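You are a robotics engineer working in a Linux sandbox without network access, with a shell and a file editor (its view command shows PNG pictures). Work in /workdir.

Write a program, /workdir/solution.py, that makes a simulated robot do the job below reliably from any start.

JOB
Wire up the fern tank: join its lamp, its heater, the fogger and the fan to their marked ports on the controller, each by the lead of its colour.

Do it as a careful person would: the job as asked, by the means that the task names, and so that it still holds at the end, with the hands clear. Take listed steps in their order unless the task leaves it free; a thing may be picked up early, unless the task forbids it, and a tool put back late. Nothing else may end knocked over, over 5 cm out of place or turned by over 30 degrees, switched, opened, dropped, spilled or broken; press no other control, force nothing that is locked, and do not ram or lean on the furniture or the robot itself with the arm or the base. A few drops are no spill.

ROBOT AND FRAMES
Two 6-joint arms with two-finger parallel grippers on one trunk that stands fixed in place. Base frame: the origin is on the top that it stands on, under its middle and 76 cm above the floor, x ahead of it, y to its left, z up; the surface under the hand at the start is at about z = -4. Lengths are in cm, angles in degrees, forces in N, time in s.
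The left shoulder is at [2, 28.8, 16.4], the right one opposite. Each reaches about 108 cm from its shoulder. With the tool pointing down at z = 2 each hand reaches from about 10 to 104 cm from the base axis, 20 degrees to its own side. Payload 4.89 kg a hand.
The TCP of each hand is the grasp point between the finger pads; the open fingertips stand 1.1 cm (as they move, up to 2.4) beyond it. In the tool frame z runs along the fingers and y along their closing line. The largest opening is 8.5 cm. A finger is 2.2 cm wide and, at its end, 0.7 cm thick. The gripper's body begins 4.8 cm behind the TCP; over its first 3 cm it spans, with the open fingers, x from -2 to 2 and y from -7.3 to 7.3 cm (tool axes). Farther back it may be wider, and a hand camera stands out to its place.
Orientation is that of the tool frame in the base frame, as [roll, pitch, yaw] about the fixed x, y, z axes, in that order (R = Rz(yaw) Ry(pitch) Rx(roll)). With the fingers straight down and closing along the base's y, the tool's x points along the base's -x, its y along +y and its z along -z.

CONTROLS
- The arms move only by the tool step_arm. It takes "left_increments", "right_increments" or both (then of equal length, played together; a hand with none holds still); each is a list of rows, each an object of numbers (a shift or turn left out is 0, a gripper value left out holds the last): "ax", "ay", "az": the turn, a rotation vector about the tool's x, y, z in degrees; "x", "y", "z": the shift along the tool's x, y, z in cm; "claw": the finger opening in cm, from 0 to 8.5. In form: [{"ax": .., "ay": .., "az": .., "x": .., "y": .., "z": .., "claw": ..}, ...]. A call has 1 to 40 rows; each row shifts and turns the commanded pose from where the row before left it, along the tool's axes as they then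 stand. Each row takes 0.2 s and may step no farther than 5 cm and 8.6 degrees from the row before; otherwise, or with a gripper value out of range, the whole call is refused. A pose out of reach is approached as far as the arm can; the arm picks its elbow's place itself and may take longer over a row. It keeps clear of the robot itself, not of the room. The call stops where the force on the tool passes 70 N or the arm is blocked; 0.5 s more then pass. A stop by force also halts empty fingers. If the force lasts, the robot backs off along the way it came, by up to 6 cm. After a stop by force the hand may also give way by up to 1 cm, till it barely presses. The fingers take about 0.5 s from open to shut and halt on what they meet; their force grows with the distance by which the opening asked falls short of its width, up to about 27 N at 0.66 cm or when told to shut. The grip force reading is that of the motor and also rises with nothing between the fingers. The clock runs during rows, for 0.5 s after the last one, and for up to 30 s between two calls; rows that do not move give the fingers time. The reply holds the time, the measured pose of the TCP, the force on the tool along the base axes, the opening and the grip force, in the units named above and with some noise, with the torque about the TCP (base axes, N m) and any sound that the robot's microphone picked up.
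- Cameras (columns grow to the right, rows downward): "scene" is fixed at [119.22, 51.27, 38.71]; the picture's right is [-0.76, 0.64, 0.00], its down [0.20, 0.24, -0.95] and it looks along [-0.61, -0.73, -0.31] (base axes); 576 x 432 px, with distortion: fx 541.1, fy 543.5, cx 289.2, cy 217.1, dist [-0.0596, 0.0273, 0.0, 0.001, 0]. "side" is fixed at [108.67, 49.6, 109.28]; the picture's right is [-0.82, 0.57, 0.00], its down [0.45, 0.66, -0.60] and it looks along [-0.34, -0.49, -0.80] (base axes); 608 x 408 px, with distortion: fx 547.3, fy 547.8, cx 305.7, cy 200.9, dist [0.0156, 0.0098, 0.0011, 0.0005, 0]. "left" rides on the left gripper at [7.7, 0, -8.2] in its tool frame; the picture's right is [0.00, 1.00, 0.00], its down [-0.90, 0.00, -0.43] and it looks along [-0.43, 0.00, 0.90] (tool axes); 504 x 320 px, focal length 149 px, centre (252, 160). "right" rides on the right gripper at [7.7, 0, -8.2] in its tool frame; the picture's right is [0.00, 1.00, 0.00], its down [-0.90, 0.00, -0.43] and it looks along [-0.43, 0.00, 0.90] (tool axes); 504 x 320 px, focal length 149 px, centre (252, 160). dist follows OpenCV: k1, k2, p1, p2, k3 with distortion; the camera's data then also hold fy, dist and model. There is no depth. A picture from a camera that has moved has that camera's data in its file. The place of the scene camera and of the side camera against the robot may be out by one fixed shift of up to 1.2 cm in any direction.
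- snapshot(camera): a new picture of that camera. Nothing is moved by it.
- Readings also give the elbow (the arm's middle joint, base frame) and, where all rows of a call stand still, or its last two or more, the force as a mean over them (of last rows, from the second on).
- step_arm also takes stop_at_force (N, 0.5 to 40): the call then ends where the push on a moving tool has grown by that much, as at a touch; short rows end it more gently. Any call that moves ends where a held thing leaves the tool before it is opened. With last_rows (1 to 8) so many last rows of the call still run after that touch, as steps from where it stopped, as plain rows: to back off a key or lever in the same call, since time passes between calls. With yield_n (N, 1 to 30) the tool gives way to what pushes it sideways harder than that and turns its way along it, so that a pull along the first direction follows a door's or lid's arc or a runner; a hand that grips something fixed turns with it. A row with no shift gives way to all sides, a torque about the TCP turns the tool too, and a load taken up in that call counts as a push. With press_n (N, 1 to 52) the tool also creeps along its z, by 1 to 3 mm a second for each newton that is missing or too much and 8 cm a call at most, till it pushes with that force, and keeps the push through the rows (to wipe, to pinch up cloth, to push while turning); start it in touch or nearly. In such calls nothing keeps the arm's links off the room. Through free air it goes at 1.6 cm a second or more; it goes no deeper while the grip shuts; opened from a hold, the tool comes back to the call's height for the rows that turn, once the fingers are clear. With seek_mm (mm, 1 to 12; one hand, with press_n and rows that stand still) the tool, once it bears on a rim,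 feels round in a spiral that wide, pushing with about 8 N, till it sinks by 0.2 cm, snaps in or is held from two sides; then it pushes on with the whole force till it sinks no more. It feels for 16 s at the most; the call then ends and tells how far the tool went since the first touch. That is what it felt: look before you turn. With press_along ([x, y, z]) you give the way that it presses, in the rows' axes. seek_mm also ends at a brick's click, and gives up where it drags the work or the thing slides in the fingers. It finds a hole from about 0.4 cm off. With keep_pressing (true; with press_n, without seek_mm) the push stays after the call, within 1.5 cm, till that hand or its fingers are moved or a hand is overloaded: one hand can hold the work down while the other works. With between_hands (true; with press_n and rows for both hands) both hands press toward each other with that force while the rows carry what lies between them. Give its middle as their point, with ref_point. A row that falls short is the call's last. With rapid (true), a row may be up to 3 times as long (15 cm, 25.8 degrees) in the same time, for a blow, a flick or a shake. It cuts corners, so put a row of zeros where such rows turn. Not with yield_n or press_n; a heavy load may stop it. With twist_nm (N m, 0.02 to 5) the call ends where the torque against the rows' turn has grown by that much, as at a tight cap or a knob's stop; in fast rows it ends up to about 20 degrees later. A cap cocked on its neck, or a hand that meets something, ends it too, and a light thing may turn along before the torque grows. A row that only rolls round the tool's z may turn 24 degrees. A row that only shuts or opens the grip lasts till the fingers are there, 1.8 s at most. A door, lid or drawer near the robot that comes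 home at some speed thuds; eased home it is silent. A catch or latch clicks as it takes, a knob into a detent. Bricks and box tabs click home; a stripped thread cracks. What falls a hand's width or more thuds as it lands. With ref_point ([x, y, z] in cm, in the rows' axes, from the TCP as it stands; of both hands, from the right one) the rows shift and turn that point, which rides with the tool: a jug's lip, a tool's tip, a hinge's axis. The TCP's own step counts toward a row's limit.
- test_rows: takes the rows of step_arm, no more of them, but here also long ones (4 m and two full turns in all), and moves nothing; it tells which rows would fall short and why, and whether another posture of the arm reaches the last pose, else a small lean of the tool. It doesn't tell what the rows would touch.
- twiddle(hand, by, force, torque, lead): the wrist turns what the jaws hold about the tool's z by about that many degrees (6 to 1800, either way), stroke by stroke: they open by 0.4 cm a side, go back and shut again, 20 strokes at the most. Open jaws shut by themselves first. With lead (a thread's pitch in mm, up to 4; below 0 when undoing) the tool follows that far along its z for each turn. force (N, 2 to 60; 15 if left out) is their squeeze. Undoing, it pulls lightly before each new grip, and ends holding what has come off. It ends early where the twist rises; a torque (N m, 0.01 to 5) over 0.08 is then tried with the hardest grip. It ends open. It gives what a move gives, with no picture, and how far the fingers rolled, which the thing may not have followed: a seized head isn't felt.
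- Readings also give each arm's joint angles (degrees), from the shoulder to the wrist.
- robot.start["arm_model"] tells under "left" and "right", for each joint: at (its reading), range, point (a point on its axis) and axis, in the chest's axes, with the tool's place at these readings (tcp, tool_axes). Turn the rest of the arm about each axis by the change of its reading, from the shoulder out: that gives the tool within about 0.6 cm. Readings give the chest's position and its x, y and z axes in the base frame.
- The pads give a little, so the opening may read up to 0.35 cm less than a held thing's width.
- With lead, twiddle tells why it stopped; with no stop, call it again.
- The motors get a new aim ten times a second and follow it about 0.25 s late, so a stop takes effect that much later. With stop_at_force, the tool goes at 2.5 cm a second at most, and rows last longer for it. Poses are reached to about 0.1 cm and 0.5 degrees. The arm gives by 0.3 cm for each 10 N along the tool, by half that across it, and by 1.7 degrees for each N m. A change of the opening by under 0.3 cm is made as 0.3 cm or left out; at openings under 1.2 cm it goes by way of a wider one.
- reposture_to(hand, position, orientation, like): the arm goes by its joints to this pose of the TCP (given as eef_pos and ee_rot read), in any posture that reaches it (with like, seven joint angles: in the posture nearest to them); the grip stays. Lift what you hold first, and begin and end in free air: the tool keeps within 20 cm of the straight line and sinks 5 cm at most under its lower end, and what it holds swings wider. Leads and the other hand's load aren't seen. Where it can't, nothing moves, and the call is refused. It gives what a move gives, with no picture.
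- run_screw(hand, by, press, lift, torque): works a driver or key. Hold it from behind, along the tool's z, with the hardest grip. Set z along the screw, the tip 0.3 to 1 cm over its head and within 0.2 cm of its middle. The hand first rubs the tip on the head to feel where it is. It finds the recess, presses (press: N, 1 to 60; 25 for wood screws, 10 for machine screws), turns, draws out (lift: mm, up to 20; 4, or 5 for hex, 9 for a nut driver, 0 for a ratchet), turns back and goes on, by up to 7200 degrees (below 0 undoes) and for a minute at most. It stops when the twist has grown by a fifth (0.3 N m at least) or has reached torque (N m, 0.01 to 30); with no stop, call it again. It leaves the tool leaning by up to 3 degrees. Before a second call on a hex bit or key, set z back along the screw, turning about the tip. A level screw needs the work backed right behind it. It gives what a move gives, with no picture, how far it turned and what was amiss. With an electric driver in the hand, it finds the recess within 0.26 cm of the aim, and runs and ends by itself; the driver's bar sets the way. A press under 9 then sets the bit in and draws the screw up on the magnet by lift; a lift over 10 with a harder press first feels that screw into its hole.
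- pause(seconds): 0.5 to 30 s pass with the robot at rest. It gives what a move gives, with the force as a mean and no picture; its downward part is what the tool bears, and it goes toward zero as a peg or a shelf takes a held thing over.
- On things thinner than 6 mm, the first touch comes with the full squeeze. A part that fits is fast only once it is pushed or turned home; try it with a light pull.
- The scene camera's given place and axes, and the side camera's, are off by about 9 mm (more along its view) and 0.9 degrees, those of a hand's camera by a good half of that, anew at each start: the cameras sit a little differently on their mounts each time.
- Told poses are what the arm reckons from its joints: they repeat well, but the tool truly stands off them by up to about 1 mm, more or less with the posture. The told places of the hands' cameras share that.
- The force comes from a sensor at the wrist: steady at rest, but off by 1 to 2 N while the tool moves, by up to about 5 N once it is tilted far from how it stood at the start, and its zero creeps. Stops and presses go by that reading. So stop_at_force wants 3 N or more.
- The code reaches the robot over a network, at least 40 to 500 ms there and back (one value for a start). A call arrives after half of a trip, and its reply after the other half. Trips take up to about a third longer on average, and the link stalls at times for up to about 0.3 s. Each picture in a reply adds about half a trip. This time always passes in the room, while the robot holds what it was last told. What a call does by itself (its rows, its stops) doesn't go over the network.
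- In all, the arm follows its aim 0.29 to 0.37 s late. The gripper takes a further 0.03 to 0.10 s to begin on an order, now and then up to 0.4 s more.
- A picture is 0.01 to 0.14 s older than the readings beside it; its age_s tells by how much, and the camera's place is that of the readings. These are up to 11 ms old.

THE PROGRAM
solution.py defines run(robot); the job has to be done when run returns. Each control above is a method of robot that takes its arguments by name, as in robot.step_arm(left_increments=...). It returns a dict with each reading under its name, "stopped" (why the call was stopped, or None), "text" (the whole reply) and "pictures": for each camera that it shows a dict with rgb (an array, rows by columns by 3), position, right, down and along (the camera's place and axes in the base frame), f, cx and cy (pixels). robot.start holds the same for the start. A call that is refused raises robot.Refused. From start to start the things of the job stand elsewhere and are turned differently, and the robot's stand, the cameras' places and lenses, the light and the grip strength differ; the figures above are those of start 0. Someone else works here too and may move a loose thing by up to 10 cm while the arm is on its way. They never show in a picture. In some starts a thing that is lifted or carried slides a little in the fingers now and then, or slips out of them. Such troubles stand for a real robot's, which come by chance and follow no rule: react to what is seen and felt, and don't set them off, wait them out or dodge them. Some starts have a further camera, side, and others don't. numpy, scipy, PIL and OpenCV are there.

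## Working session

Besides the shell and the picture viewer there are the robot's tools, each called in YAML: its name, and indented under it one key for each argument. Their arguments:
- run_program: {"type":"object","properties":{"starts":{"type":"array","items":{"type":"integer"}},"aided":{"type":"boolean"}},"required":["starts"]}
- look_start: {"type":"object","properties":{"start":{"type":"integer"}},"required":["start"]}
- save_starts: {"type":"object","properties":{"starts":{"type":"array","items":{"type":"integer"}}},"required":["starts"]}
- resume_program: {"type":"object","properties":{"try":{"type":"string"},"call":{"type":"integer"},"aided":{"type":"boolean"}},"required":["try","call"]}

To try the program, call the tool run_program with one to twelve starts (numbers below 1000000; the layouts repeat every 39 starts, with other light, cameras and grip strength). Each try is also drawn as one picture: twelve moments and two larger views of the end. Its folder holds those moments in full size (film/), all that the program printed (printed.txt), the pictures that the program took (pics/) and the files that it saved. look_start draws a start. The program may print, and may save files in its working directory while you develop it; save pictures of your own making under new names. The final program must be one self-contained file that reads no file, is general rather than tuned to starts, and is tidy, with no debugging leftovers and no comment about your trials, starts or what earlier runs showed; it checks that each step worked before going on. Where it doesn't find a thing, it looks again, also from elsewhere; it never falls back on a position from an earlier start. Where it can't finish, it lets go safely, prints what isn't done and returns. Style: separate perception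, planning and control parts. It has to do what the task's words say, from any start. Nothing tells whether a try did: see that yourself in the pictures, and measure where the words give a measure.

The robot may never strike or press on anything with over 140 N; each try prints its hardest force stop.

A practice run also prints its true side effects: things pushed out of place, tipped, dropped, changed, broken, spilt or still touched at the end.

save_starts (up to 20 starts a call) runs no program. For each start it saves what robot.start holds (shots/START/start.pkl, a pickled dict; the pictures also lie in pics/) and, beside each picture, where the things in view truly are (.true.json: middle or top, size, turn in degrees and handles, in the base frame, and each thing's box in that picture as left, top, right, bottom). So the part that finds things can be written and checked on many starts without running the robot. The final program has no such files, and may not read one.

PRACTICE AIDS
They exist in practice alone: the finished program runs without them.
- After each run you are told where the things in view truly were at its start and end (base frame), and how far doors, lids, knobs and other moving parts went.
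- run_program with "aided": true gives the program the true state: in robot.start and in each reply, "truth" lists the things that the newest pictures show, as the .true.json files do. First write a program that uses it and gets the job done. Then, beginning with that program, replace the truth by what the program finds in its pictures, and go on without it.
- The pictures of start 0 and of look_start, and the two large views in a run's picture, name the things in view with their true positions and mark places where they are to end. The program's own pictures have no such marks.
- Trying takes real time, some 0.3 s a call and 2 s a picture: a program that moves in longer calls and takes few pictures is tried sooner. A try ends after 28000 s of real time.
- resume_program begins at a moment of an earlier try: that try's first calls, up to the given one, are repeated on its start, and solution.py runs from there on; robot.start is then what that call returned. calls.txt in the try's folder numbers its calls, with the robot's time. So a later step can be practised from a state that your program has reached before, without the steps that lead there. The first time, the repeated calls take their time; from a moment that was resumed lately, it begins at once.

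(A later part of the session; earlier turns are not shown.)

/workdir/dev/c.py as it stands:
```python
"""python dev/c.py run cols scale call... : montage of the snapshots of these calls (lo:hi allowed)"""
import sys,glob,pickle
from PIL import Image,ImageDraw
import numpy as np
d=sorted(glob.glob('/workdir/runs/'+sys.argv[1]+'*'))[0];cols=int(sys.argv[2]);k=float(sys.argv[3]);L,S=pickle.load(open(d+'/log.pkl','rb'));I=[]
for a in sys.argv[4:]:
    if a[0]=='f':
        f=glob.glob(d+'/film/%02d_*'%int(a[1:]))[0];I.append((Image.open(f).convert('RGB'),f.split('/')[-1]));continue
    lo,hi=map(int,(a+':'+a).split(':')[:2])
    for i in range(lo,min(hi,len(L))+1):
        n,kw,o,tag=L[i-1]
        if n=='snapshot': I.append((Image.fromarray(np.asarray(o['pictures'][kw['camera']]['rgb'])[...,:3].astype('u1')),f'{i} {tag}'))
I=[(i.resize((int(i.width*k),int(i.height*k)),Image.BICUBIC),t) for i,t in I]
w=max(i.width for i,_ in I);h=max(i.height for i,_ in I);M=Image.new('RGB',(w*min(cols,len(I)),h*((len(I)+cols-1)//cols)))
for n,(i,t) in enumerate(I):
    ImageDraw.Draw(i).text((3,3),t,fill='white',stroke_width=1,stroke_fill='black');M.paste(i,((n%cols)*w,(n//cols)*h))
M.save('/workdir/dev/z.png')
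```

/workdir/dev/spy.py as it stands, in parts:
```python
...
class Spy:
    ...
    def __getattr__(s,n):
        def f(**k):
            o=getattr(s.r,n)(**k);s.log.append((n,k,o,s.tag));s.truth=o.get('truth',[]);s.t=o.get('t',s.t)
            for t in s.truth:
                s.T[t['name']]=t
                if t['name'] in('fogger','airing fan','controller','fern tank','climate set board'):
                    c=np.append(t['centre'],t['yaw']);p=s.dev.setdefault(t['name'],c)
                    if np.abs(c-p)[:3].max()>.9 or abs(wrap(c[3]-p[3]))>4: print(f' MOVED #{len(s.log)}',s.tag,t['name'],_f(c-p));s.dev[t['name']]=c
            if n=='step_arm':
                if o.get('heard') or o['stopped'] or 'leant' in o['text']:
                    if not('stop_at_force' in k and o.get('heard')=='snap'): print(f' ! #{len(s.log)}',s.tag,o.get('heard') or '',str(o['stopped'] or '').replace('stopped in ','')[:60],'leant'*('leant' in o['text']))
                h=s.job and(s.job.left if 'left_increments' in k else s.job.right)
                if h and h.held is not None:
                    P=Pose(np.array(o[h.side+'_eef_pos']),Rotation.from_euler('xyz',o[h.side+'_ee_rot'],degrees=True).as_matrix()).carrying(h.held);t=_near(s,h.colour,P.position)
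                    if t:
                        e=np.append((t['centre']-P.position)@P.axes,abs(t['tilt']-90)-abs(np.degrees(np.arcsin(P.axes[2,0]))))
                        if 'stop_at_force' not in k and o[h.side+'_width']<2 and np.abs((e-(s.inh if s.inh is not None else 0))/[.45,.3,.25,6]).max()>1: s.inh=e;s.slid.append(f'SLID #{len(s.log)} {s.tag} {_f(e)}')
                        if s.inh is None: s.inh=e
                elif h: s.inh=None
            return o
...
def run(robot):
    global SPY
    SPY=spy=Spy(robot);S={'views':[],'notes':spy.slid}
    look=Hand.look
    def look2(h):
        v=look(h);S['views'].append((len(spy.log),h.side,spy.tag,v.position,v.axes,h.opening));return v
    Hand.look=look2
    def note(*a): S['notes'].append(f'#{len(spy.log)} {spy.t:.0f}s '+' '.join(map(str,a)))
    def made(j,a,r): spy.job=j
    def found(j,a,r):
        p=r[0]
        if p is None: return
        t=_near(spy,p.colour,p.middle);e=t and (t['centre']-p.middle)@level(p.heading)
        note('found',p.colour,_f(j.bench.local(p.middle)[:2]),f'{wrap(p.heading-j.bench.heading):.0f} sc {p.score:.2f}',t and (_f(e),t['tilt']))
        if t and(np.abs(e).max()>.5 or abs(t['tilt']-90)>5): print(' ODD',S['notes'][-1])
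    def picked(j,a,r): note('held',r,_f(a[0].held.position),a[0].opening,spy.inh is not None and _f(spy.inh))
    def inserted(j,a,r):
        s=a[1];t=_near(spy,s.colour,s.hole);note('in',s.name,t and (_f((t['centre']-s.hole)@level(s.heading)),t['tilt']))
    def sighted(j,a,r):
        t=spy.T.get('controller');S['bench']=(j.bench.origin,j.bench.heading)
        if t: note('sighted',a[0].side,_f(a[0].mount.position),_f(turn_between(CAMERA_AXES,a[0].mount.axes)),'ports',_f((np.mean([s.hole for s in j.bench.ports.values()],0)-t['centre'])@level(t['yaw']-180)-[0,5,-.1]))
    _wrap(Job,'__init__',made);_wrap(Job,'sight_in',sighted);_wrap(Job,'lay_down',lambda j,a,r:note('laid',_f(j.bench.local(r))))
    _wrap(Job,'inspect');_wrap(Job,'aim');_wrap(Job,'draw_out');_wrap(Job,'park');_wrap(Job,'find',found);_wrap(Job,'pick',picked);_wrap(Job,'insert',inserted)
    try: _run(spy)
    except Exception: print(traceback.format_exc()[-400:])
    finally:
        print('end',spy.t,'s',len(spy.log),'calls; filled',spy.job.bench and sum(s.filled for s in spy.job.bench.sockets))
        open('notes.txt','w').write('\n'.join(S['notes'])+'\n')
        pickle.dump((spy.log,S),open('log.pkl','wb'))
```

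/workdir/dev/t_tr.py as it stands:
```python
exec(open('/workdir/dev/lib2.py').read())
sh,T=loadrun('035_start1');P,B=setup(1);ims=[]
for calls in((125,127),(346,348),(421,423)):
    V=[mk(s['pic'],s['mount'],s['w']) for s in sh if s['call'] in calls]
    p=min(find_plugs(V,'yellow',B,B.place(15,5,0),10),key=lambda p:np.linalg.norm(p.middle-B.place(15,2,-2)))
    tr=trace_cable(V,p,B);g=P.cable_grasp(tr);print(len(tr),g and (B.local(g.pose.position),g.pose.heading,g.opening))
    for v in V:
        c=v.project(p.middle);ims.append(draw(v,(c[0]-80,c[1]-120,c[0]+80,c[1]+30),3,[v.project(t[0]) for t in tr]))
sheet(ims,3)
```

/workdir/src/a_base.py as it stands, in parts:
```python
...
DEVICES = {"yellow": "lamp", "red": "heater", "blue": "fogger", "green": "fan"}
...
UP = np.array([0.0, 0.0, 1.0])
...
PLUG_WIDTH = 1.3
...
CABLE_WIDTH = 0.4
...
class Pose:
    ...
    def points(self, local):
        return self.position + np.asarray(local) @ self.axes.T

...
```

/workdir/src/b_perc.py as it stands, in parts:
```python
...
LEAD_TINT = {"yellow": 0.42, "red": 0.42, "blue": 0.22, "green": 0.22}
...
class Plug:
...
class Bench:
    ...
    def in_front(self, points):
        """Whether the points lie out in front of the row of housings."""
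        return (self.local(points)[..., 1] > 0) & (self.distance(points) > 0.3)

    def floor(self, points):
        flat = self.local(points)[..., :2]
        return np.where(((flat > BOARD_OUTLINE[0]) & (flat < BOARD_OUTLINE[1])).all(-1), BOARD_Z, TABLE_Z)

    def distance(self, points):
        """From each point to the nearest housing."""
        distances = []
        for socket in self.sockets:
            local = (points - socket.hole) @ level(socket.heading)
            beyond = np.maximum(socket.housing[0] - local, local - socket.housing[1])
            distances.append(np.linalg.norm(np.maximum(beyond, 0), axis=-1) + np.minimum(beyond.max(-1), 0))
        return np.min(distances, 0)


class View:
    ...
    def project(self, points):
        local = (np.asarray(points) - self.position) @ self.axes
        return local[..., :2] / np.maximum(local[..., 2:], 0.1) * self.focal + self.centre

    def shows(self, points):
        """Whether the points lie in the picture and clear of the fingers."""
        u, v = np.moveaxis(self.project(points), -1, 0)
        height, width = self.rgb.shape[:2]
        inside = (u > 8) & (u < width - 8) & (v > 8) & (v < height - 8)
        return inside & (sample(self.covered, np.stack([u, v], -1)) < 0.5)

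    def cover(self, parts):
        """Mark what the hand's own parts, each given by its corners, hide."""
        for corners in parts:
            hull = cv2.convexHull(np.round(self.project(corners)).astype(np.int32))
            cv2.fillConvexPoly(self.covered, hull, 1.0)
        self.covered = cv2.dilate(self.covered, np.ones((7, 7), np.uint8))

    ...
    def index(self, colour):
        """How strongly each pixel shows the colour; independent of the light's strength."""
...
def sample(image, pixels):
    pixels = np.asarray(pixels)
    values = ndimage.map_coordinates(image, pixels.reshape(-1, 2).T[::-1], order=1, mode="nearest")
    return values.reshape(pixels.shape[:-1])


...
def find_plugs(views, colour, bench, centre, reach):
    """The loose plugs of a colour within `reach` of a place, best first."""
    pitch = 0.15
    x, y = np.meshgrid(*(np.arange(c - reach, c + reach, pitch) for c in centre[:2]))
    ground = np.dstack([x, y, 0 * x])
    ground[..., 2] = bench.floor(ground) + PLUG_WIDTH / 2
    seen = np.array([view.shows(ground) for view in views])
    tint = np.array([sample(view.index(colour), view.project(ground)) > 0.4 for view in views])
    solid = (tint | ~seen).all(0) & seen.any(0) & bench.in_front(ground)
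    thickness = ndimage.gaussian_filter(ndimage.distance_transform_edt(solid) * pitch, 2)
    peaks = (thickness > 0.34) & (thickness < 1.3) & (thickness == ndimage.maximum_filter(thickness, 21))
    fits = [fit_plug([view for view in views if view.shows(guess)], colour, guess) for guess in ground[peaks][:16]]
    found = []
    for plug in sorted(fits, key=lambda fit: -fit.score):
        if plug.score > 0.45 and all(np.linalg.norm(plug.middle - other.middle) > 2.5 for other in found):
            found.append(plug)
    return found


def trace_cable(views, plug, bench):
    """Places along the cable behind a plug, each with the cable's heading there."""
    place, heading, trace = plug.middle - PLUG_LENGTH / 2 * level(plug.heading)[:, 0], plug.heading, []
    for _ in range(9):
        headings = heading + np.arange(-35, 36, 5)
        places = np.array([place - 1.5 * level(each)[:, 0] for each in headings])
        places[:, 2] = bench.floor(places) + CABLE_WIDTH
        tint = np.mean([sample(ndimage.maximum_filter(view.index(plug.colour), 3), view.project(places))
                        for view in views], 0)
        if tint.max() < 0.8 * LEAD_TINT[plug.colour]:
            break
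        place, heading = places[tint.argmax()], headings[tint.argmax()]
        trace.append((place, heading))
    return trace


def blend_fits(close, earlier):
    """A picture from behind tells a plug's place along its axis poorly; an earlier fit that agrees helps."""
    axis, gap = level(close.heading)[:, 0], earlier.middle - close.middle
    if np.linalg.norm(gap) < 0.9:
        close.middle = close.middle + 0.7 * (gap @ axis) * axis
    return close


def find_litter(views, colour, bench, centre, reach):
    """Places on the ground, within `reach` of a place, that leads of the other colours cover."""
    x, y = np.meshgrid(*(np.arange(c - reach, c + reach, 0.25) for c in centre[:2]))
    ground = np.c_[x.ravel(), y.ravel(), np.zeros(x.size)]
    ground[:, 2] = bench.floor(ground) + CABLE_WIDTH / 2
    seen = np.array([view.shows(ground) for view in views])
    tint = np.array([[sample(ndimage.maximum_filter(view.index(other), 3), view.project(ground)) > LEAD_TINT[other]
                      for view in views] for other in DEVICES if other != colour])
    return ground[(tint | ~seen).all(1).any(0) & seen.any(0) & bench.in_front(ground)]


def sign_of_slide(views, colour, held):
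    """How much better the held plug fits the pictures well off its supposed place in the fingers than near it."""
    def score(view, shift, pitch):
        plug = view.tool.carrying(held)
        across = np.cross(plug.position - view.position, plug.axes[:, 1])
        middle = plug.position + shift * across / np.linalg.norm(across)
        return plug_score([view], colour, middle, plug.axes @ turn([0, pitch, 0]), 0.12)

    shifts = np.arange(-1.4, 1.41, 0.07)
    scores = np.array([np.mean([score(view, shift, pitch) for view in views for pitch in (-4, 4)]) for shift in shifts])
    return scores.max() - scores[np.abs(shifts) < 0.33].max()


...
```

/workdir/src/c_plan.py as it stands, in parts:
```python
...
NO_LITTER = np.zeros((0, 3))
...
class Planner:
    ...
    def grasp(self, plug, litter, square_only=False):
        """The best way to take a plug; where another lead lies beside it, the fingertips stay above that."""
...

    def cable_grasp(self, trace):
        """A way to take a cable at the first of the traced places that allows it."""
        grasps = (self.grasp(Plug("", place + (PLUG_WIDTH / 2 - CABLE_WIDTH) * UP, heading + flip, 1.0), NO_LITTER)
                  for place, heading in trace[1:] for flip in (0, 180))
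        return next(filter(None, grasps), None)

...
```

View /workdir/dev/z.png

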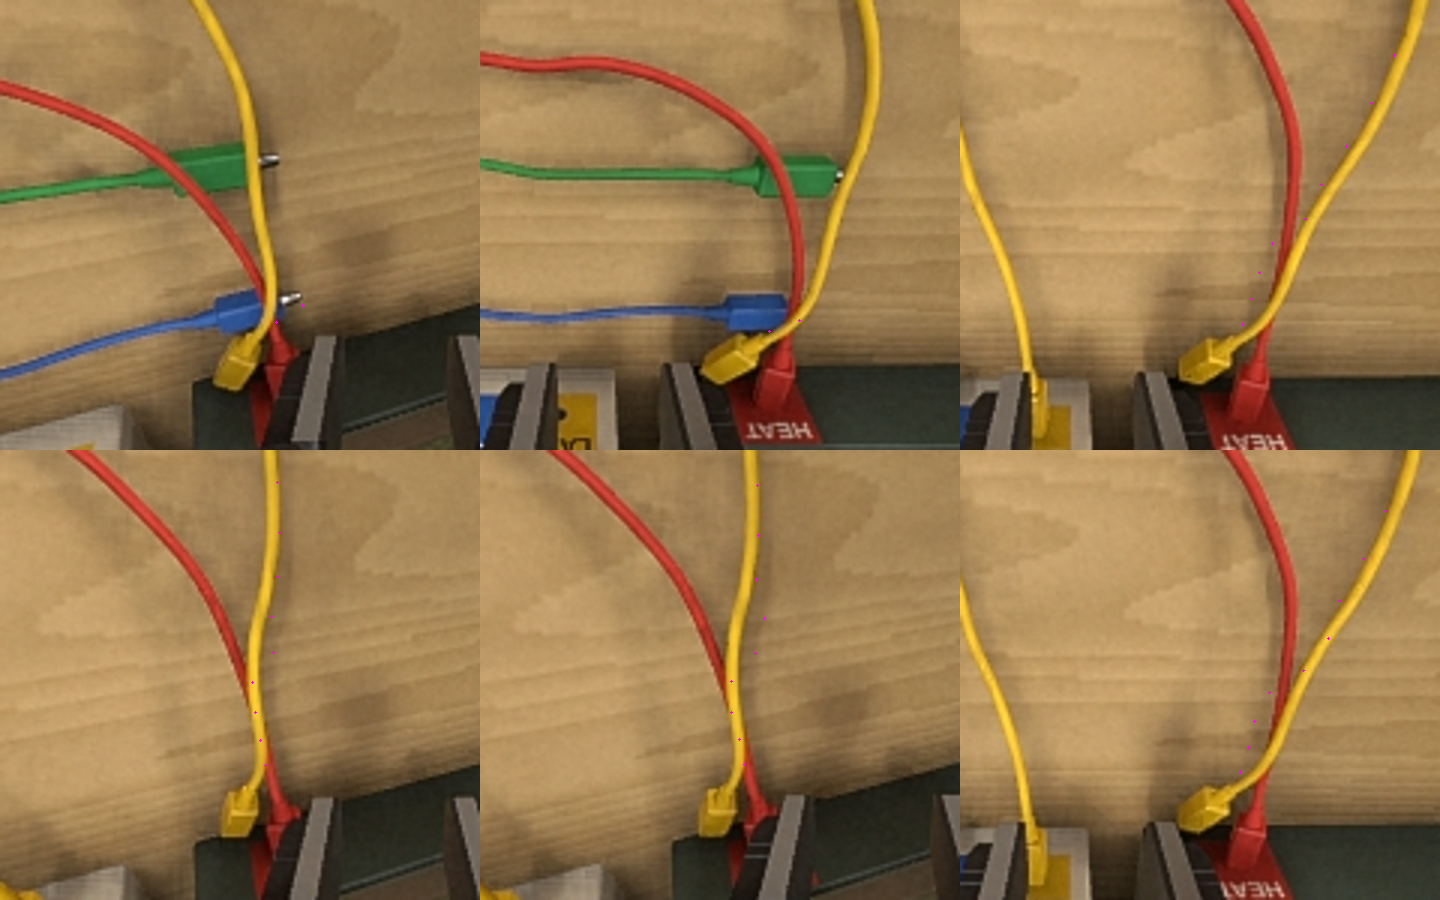

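```bash
cd /workdir; python - <<'EOF'
import re
s=open('src/b_perc.py').read()
a=s.index('def trace_cable');b=s.index('def blend_fits');s=s[:a]+s[b:]
a=s.index('def find_litter');b=s.index('def sign_of_slide')
s=s[:a]+'''def lead_marks(views, colour, points):
    """For each picture, whether it shows a lead of the colour at each of the points."""
    return np.array([sample(ndimage.maximum_filter(view.index(colour), 3), view.project(points)) > LEAD_TINT[colour]
                     for view in views])


def find_litter(views, colour, bench, centre, reach):
    """Places on the ground, within `reach` of a place, that leads of the other colours cover."""
    ground = bench.ground(centre, reach, 0.25, CABLE_WIDTH / 2)
    seen = np.array([view.shows(ground) for view in views])
    marks = np.array([lead_marks(views, other, ground) for other in DEVICES if other != colour])
    return ground[(marks | ~seen).all(1).any(0) & seen.any(0) & bench.in_front(ground)]


def find_cable(views, plug, bench):
    """Places where a plug's own cable lies on the ground, clear of other leads, with its heading; nearest first."""
    pitch = 0.2
    ground = bench.ground(plug.middle, 18, pitch, CABLE_WIDTH / 2)
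    distances = np.linalg.norm(ground - plug.middle, axis=2)
    marks = lead_marks(views, plug.colour, ground)
    pieces = ndimage.label(marks[0] | (distances < 1.5), np.ones((3, 3)))[0]
    cable = pieces == pieces.flat[distances.argmin()]
    others = np.any([lead_marks(views, other, ground) for other in DEVICES if other != plug.colour], (0, 1))
    free = cable & marks.all(0) & (ndimage.distance_transform_edt(~others) * pitch > 1.8)
    found = []
    for distance in range(4, 17, 2):
        stretch = ground[free & (np.abs(distances - distance) < 1)]
        if len(stretch) > 12:
            spread, axes = np.linalg.eigh(np.cov(stretch[:, :2].T))
            if spread[0] < 0.1 < spread[1]:
                found.append((stretch.mean(0), np.degrees(np.arctan2(axes[1, 1], axes[0, 1]))))
    return found


'''+s[b:]
def sub(a,b):
    global s
    assert s.count(a)==1,a;s=s.replace(a,b)
sub('''    x, y = np.meshgrid(*(np.arange(c - reach, c + reach, pitch) for c in centre[:2]))
    ground = np.dstack([x, y, 0 * x])
    ground[..., 2] = bench.floor(ground) + PLUG_WIDTH / 2
''','''    ground = bench.ground(centre, reach, pitch, PLUG_WIDTH / 2)
''')
sub('''    def distance(self, points):''','''    def ground(self, centre, reach, pitch, height):
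        """A square grid of points round a place, at a height above the floor."""
        x, y = np.meshgrid(*(np.arange(c - reach, c + reach, pitch) for c in centre[:2]))
        return np.dstack([x, y, self.floor(np.dstack([x, y, 0 * x])) + height])

    def distance(self, points):''')
open('src/b_perc.py','w').write(s)
s=open('src/c_plan.py').read()
sub('''    def cable_grasp(self, trace):
        """A way to take a cable at the first of the traced places that allows it."""
        grasps = (self.grasp(Plug("", place + (PLUG_WIDTH / 2 - CABLE_WIDTH) * UP, heading + flip, 1.0), NO_LITTER)
                  for place, heading in trace[1:] for flip in (0, 180))
''','''    def cable_grasp(self, places):
        """A way to take a cable at the first of the places, each with its heading, that allows it."""
        grasps = (self.grasp(Plug("", place + (PLUG_WIDTH - CABLE_WIDTH) / 2 * UP, heading + flip, 1.0), NO_LITTER)
                  for place, heading in places for flip in (0, 180))
''')
open('src/c_plan.py','w').write(s)
s=open('src/e_job.py').read()
sub('trace_cable(views, plug','find_cable(views, plug')
open('src/e_job.py','w').write(s)
EOF
sed -i 's/trace_cable/find_cable/; s/c\[0\]-80,c\[1\]-120,c\[0\]+80,c\[1\]+30),3/c[0]-100,c[1]-170,c[0]+100,c[1]+30),2/' dev/t_tr.py; python dev/t_tr.py
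```

```text
1 (array([15.61, 17.73, -0.39]), np.float64(138.67651130229706), 3.0666666666666664)
2 (array([18.57, 14.06, -0.27]), np.float64(-118.73116110401281), 3.1999999999999997)
2 (array([18.61, 14.06, -0.27]), np.float64(-117.83948190368434), 3.1999999999999997)
```

View /workdir/dev/z.png

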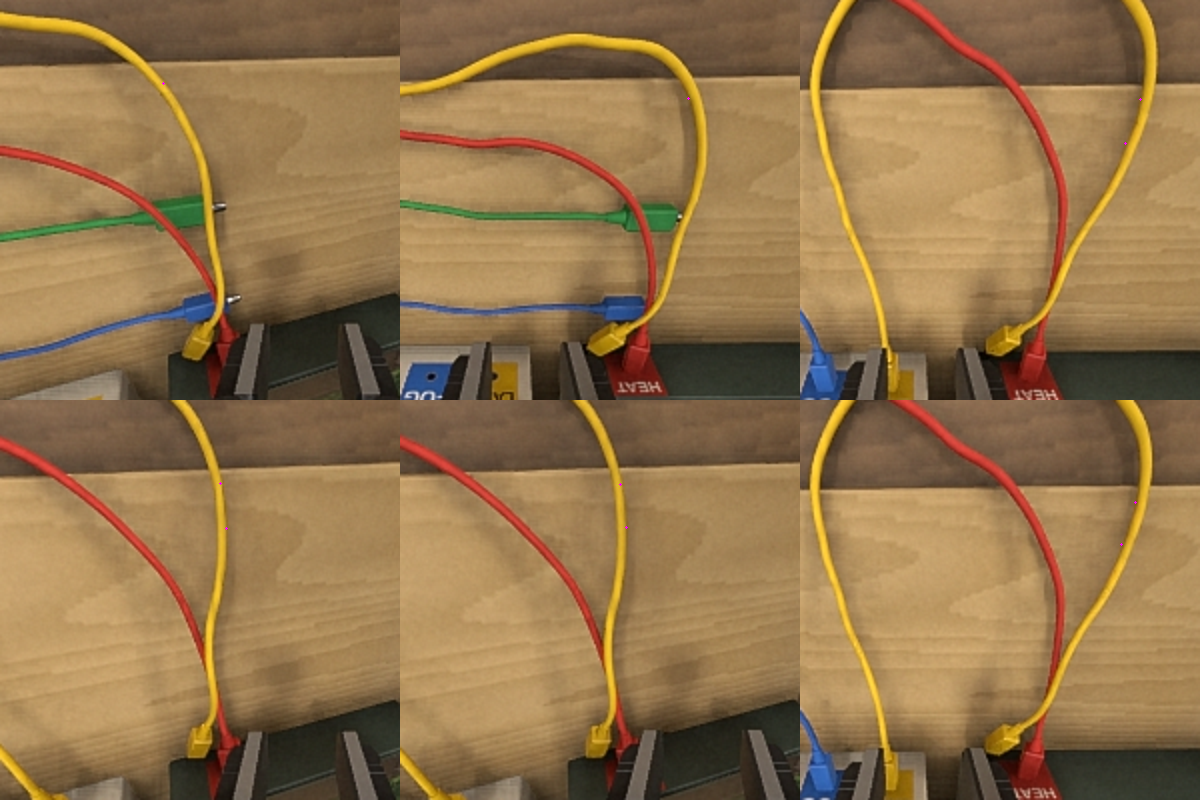

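```bash
cd /workdir; sed -i "s/: print(' ODD',S\['notes'\]\[-1\])/: S['notes'][-1]+=' ODD'/" dev/spy.py; sed -i "s/_wrap(Job,'inspect');/_wrap(Job,'drag_clear',lambda j,a,r:print(f' DRAG #{len(spy.log)}'));_wrap(Job,'inspect');/" dev/spy.py; sed -i "s/.replace('stopped in ','')\[:60\]/.replace('stopped in ','')[:7]/" dev/spy.py; dev/mkf "SEED=1;P_DROP=.06;P_MOVE=.1;P_SLIDE=0;P_LEAD=0;DEV={}"; python -c "import solution"
```

```text
(no output)
```

run_program:
  starts: [1,2,3,4]
  aided: true

```text
start 1: the program ran to its end; ended at 758 s after 453 calls; force stops 0; side effects: none; picture: runs/036_start1/film.png
truly, at the start (base frame, cm): blue lead middle [67.4, -18.3, -2.7]; blue barrel plug middle [93.5, -19.1, -2.3], turned 78.0 degrees; blue barrel plug middle [41.3, -17.5, -2.3], turned -80.0 degrees; yellow lead middle [71.5, -15.0, -2.7]; yellow barrel plug middle [97.6, -15.8, -2.3], turned 82.0 degrees; yellow barrel plug middle [45.4, -14.2, -2.3], turned -80.0 degrees; green lead middle [67.6, -11.4, -2.7]; green barrel plug middle [93.7, -12.3, -2.3], turned 86.0 degrees; green barrel plug middle [41.5, -10.7, -2.3], turned -83.0 degrees; red lead middle [71.7, -8.2, -2.7]; red barrel plug middle [97.8, -9.0, -2.3], turned 84.0 degrees; red barrel plug middle [45.7, -7.4, -2.3], turned -77.0 degrees; airing fan middle [36.6, -26.5, 3.9], turned 178.0 degrees; fogger middle [49.1, -26.9, 6.0], turned 178.0 degrees; climate set board middle [69.4, -19.5, -1.2], turned 178.0 degrees
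truly, at the end (base frame, cm): blue lead middle [64.7, -9.3, -1.5]; blue barrel plug middle [79.6, -21.4, 0.4], turned 178.0 degrees; blue barrel plug middle [49.3, -20.5, 0.0], turned 178.0 degrees; yellow lead middle [95.3, -14.1, 1.7]; yellow barrel plug middle [94.3, -21.7, 13.3], turned -11.0 degrees; yellow barrel plug middle [84.0, -21.6, 0.4], turned 176.0 degrees; green lead middle [54.3, -9.9, -1.8]; green barrel plug middle [70.6, -21.2, 0.4], turned -115.0 degrees; green barrel plug middle [36.8, -20.1, 0.0], turned 81.0 degrees; red lead middle [88.6, -10.1, -1.9]; red barrel plug middle [102.3, -21.2, -2.3], turned 163.0 degrees; red barrel plug middle [75.1, -21.3, 0.4], turned 178.0 degrees; fern tank middle [99.6, -28.5, 6.5], turned 178.0 degrees; dial middle [125.0, -41.0, 16.8], turned to 0.0 degrees (shut 0.0, open 355.0); kitchen timer middle [125.0, -41.0, 13.7], turned -180.0 degrees; yellow t-shirt middle [93.0, -46.0, -0.8], its own corners (two of the hem, then the upper outer ends) [[92.5, -38.1, -3.9], [93.3, -45.3, -3.9], [83.1, -50.9, -3.9], [100.6, -40.5, -3.9]], the middle of its top edge [90.7, -54.3, -3.5], 20% lying open
truly, parts that move: dial turns from 0 (shut) to 355 (open) degrees: 0 at the start, 0 to 0 on the way, 0 at the end
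 DROP #74 pick yellow 18.8,7.8,3.1
Taking the yellow lead again: the right arm the held thing left the tool.
 DROP #89 aim yellow 19.1,8.0,6.8
Taking the yellow lead again: the right arm the held thing left the tool.
 DROP #107 aim yellow 11.9,6.4,18.2
 ! #108 aim thud  
Taking the yellow lead again: the right arm the held thing left the tool.
Taking the yellow lead again: the right arm fell short.
 ! #137 pick  row 5 ( 
Taking the yellow lead again: the fingers missed the plug.
 ! #152 aim pop  
 DROP #155 aim yellow 14.7,6.1,19.9
 ! #156 aim thud  
Taking the yellow lead again: the right arm the held thing left the tool.
Taking the yellow lead again: the plug needs a better grasp.
 ! #293 lay_down  row 7 ( 
 FAKE MOVE red -5.3,0.6,0.0
Taking the red lead again: the plug is no longer where it lay.
 ! #375 drag_clear  row 7 ( 
 DRAG #378
Taking the red lead again: the plug could not be taken where it lay.
 DRAG #382
Taking the red lead again: the plug could not be taken where it lay.
 DRAG #386
Taking the red lead again: the plug could not be taken where it lay.
 DRAG #390
Taking the red lead again: the plug could not be taken where it lay.
 DRAG #394
Taking the red lead again: the plug could not be taken where it lay.
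 DRAG #398
Taking the red lead again: the plug could not be taken where it lay.
 DRAG #416
Taking the red lead again: the plug could not be taken where it lay.
 DRAG #420
Taking the red lead again: the plug could not be taken where it lay.
 DRAG #424
Taking the red lead again: the plug could not be taken where it lay.
 DRAG #428
Taking the red lead again: the plug could not be taken where it lay.
 DRAG #432
Taking the red lead again: the plug could not be taken where it lay.
 DRAG #436
Taking the red lead again: the plug could not be taken where it lay.
 DRAG #440
Taking the red lead again: the plug could not be taken where it lay.
Not done: no plug in the heater.
end 757.5 s 453 calls; filled 7

start 2: the program ran to its end; ended at 592 s after 388 calls; force stops 0; side effects: none; picture: runs/036_start2/film.png
truly, at the start (base frame, cm): blue lead middle [66.7, -17.6, -2.7]; blue barrel plug middle [92.8, -17.2, -2.3], turned 58.0 degrees; blue barrel plug middle [40.6, -17.9, -2.3], turned -68.0 degrees; yellow lead middle [70.7, -14.1, -2.7]; yellow barrel plug middle [96.7, -13.8, -2.3], turned 74.0 degrees; yellow barrel plug middle [44.6, -14.5, -2.3], turned -64.0 degrees; green lead middle [66.6, -10.7, -2.7]; green barrel plug middle [92.7, -10.4, -2.3], turned 84.0 degrees; green barrel plug middle [40.6, -11.1, -2.3], turned -57.0 degrees; red lead middle [70.6, -7.3, -2.7]; red barrel plug middle [96.7, -7.0, -2.3], turned 84.0 degrees; red barrel plug middle [44.5, -7.7, -2.3], turned -36.0 degrees; fogger middle [49.0, -26.6, 6.0], turned 178.0 degrees; airing fan middle [36.3, -27.2, 3.9], turned -179.0 degrees; climate set board middle [68.7, -18.7, -1.2], turned -179.0 degrees; controller middle [76.8, -26.6, 0.5], turned -179.0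 degrees
truly, at the end (base frame, cm): blue lead middle [63.6, -8.6, -1.5]; blue barrel plug middle [79.0, -20.2, 0.4], turned -180.0 degrees; blue barrel plug middle [49.0, -20.5, 0.0], turned 179.0 degrees; yellow lead middle [90.1, -7.8, 3.0]; yellow barrel plug middle [93.8, -20.0, 13.4], turned -1.0 degrees; yellow barrel plug middle [83.5, -20.2, 0.4], turned 175.0 degrees; green lead middle [53.2, -9.8, -1.7]; green barrel plug middle [70.0, -20.4, 0.4], turned -65.0 degrees; green barrel plug middle [36.3, -20.8, 0.0], turned -92.0 degrees; red lead middle [82.7, -7.2, -1.8]; red barrel plug middle [93.8, -20.0, -0.4], turned -1.0 degrees; red barrel plug middle [74.5, -20.3, 0.4], turned 46.0 degrees; fern tank middle [99.3, -26.3, 6.5], turned -179.0 degrees; dial middle [125.0, -41.0, 16.8], turned to 0.0 degrees (shut 0.0, open 355.0); kitchen timer middle [125.0, -41.0, 13.7], turned -180.0 degrees; yellow t-shirt middle [92.9, -46.0, -0.8], its own corners (two of the hem, then the upper outer ends) [[92.5, -38.1, -3.9], [93.3, -45.3, -3.9], [83.1, -50.9, -3.9], [100.6, -40.5, -3.9]], the middle of its top edge [90.7, -54.4, -3.5], 20% lying open
truly, parts that move: dial turns from 0 (shut) to 355 (open) degrees: 0 at the start, 0 to 0 on the way, 0 at the end
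Taking the yellow lead again: the plug needs a better grasp.
Taking the yellow lead again: the plug needs a better grasp.
Taking the yellow lead again: the plug needs a better grasp.
 DROP #166 insert red -2.1,5.8,3.3
Taking the red lead again: the left arm the held thing left the tool.
Taking the red lead again: the plug needs a better grasp.
 DROP #196 pick red 0.9,10.5,2.0
Taking the red lead again: the left arm the held thing left the tool.
 DROP #287 aim blue -0.1,6.4,5.8
Taking the blue lead again: the left arm the held thing left the tool.
 DROP #304 aim blue 1.6,6.6,5.9
Taking the blue lead again: the left arm the held thing left the tool.
 DROP #319 aim blue -1.7,6.4,5.9
Taking the blue lead again: the left arm the held thing left the tool.
All four leads are plugged in at both ends.
end 591.6 s 388 calls; filled 8

start 3: the program ran to its end; ended at 769 s after 501 calls; force stops 0; side effects: none; picture: runs/036_start3/film.png
truly, at the start (base frame, cm): blue lead middle [60.9, -17.7, -2.7]; blue barrel plug middle [87.0, -17.3, -2.3], turned 81.0 degrees; blue barrel plug middle [34.8, -18.1, -2.3], turned -78.0 degrees; yellow lead middle [64.9, -14.2, -2.7]; yellow barrel plug middle [90.9, -13.8, -2.3], turned 85.0 degrees; yellow barrel plug middle [38.8, -14.6, -2.3], turned -78.0 degrees; green lead middle [60.8, -10.9, -2.7]; green barrel plug middle [86.9, -10.5, -2.3], turned 89.0 degrees; green barrel plug middle [34.7, -11.3, -2.3], turned -80.0 degrees; red lead middle [64.7, -7.4, -2.7]; red barrel plug middle [90.8, -7.0, -2.3], turned 87.0 degrees; red barrel plug middle [38.7, -7.8, -2.3], turned -75.0 degrees; fogger middle [43.0, -27.2, 6.0], turned -179.0 degrees; airing fan middle [30.5, -27.4, 3.9], turned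 -179.0 degrees; climate set board middle [62.9, -18.9, -1.2], turned -179.0 degrees; controller middle [71.0, -26.7, 0.5], turned -179.0 degrees
truly, at the end (base frame, cm): blue lead middle [57.3, -9.0, -1.8]; blue barrel plug middle [73.2, -20.4, 0.4], turned -158.0 degrees; blue barrel plug middle [43.0, -20.8, -0.1], turned 70.0 degrees; yellow lead middle [86.2, -8.2, 3.5]; yellow barrel plug middle [88.0, -20.1, 13.4], turned -4.0 degrees; yellow barrel plug middle [77.7, -20.3, 0.4], turned -179.0 degrees; green lead middle [47.2, -9.4, -2.0]; green barrel plug middle [68.3, -17.0, 0.7], turned -35.0 degrees; green barrel plug middle [30.5, -21.0, 0.0], turned 15.0 degrees; red lead middle [77.4, -7.1, -2.0]; red barrel plug middle [88.0, -20.1, -0.4], turned -6.0 degrees; red barrel plug middle [68.8, -20.1, 0.2], turned 142.0 degrees; dial middle [120.0, -41.0, 16.8], turned to 0.0 degrees (shut 0.0, open 355.0); fern tank middle [93.5, -26.5, 6.5], turned -179.0 degrees; kitchen timer middle [120.0, -41.0, 13.7], turned -180.0 degrees; yellow t-shirt middle [87.9, -46.0, -0.8], its own corners (two of the hem, then the upper outer ends) [[87.5, -38.1, -3.9], [88.3, -45.3, -3.9], [78.1, -50.9, -3.9], [95.6, -40.5, -3.9]], the middle of its top edge [85.7, -54.4, -3.5], 20% lying open
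truly, parts that move: dial turns from 0 (shut) to 355 (open) degrees: 0 at the start, 0 to 0 on the way, 0 at the end
Taking the yellow lead again: the plug needs a better grasp.
 DROP #177 aim green -2.6,6.4,6.0
Taking the green lead again: the left arm the held thing left the tool.
 ! #197 insert  row 11  
 ! #201 insert  row 11  
 DROP #204 insert green -6.8,4.3,2.2
Taking the green lead again: the left arm the held thing left the tool.
Taking the green lead again: the plug needs a better grasp.
 DROP #237 aim green -7.5,6.4,5.9
Taking the green lead again: the left arm the held thing left the tool.
 DROP #251 pick green -6.1,4.7,3.2
Taking the green lead again: the left arm the held thing left the tool.
 ! #263 pick  row 5 ( 
 ! #264 pick  row 1 ( 
Taking the green lead again: the fingers missed the plug.
 ! #274 pick  row 5 ( 
Taking the green lead again: the fingers missed the plug.
Taking the blue lead again: the plug needs a better grasp.
 FAKE MOVE green 2.4,1.0,-0.0
 DROP #389 aim green -11.0,6.3,5.9
Taking the green lead again: the left arm the held thing left the tool.
 DROP #406 aim green -2.6,6.4,6.0
Taking the green lead again: the left arm the held thing left the tool.
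 DRAG #416
Taking the green lead again: the plug could not be taken where it lay.
 DRAG #420
Taking the green lead again: the plug could not be taken where it lay.
No loose green plug is in sight.
No loose green plug is in sight.
Not done: no plug in the controller's fan port.
end 768.5 s 501 calls; filled 7

start 4: the program ran to its end; ended at 618 s after 378 calls; force stops 0; side effects: none; picture: runs/036_start4/film.png
truly, at the start (base frame, cm): blue lead middle [65.8, -17.6, -2.7]; blue barrel plug middle [91.9, -17.7, -2.3], turned 6.0 degrees; blue barrel plug middle [39.7, -17.4, -2.3], turned -57.0 degrees; yellow lead middle [69.9, -14.1, -2.7]; yellow barrel plug middle [95.9, -14.3, -2.3], turned 57.0 degrees; yellow barrel plug middle [43.7, -14.1, -2.3], turned -44.0 degrees; green lead middle [65.8, -10.7, -2.7]; green barrel plug middle [91.9, -10.9, -2.3], turned 77.0 degrees; green barrel plug middle [39.8, -10.6, -2.3], turned 13.0 degrees; red lead middle [69.8, -7.4, -2.7]; red barrel plug middle [95.9, -7.5, -2.3], turned 81.0 degrees; red barrel plug middle [43.8, -7.3, -2.3], turned 23.0 degrees; fogger middle [48.0, -26.1, 6.0], turned 177.0 degrees; airing fan middle [35.3, -26.6, 3.9], turned 180.0 degrees; climate set board middle [67.8, -18.8, -1.2], turned 180.0 degrees; controller middle [75.8, -26.8, 0.5], turned 180.0 degrees
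truly, at the end (base frame, cm): blue lead middle [63.6, -9.2, -0.6]; blue barrel plug middle [48.2, -20.1, 0.0], turned 179.0 degrees; blue barrel plug middle [78.0, -20.4, 0.4], turned 180.0 degrees; yellow lead middle [89.9, -8.5, 2.8]; yellow barrel plug middle [92.8, -20.4, 13.4], turned -2.0 degrees; yellow barrel plug middle [82.5, -20.5, 0.4], turned -176.0 degrees; green lead middle [52.1, -9.6, -1.4]; green barrel plug middle [69.0, -20.4, 0.4], turned 116.0 degrees; green barrel plug middle [35.3, -20.3, 0.0], turned -7.0 degrees; red lead middle [82.7, -7.4, -1.9]; red barrel plug middle [92.8, -20.4, -0.4], turned -2.0 degrees; red barrel plug middle [73.5, -20.4, 0.4], turned 128.0 degrees; fern tank middle [98.3, -26.9, 6.5], turned 180.0 degrees; dial middle [125.0, -41.0, 16.8], turned to 0.0 degrees (shut 0.0, open 355.0); kitchen timer middle [125.0, -41.0, 13.7], turned -180.0 degrees; yellow t-shirt middle [92.9, -46.0, -0.8], its own corners (two of the hem, then the upper outer ends) [[92.5, -38.1, -3.9], [93.3, -45.3, -3.9], [83.1, -50.9, -3.9], [100.6, -40.5, -3.9]], the middle of its top edge [90.7, -54.4, -3.5], 20% lying open
truly, parts that move: dial turns from 0 (shut) to 355 (open) degrees: 0 at the start, 0 to 0 on the way, 0 at the end
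 FAKE MOVE green -2.5,-2.1,0.0
 DROP #137 lay_down green -42.8,20.5,12.8
 ! #138 lay_down thud  
Taking the green lead again: the left arm the held thing left the tool.
 FAKE MOVE green -0.3,-1.7,-0.0
 DROP #215 aim blue 6.5,6.3,5.9
Taking the blue lead again: the left arm the held thing left the tool.
 DRAG #223
Taking the blue lead again: the plug could not be taken where it lay.
 ! #296 pick pop row 7 ( 
 DROP #345 aim yellow 9.8,6.6,6.6
Taking the yellow lead again: the left arm the held thing left the tool.
 FAKE MOVE yellow -2.4,-0.0,0.0
All four leads are plugged in at both ends.
end 618.1 s 378 calls; filled 8
```

```bash
cd /workdir; grep -v SLID runs/036_start2/notes.txt | sed -n 9,22p; echo; grep -v SLID runs/035_start12/notes.txt | sed -n 9,22p; python dev/c.py 036_start2 4 0.8 88:140
```

```text
#87 151s found yellow -21.0,9.0 -164 sc 0.66 ('-0.0,-0.0,0.1', 90)
#94 162s held False 0.1,-0.0,2.9 1.32 0.0,-0.0,0.0,0.9
#100 170s laid -21.1,9.1,-2.2
#104 176s found yellow -21.1,9.0 -164 sc 0.66 ('-0.0,-0.0,0.1', 88)
#110 185s held False 0.2,-0.0,2.8 1.32 -0.0,-0.1,0.0,1.4
#116 194s laid -21.2,9.0,-2.2
#120 199s found yellow -21.2,9.0 -164 sc 0.66 ('0.0,0.0,0.1', 89)
#126 209s held False 0.1,-0.0,2.8 1.32 -0.0,-0.0,0.1,0.9
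#132 218s laid -17.0,7.0,-2.2
#136 223s found yellow -17.1,7.0 -161 sc 0.66 ('-0.0,-0.0,0.1', 89)
#142 233s held True -0.0,-0.0,2.5 1.32 0.0,0.0,0.0,-0.1
#150 247s in controller's lamp port ('-1.3,0.1,0.1', 90)
#154 252s found red -25.5,14.8 -172 sc 0.75 ('0.1,0.0,0.1', 90)
#161 263s held True -0.1,-0.0,2.5 1.32 0.1,0.0,0.1,-0.5

#91 161s found yellow -21.0,10.7 -172 sc 0.58 ('-0.1,0.2,0.2', 91)
#102 176s held False 0.1,-0.0,2.9 1.36 -0.0,-0.1,0.3,1.8
#108 185s laid -25.2,9.0,-2.3
#112 190s found yellow -24.0,9.2 -171 sc 0.63 ('0.1,-0.0,0.1', 90)
#118 201s held False 0.2,0.0,2.8 1.32 0.1,-0.0,0.0,-0.4
#124 210s laid -24.0,9.0,-2.2
#128 215s found yellow -24.1,9.1 -172 sc 0.64 ('-0.1,-0.0,0.1', 90)
#134 225s held False 0.2,-0.0,2.8 1.32 -0.1,-0.1,0.0,0.9
#140 235s laid -16.0,7.0,-2.2
#144 240s found yellow -16.2,7.1 -165 sc 0.64 ('-0.1,-0.0,0.1', 90)
#150 251s held True -0.0,-0.0,2.4 1.32 0.0,-0.1,-0.0,-0.5
#158 265s in controller's lamp port ('-1.2,0.0,-0.2', 92)
#162 270s found red -24.5,14.9 -171 sc 0.73 ('0.0,0.1,0.1', 90)
#177 292s found red -25.1,14.7 -167 sc 0.73 ('-0.0,0.0,0.1', 90)
```

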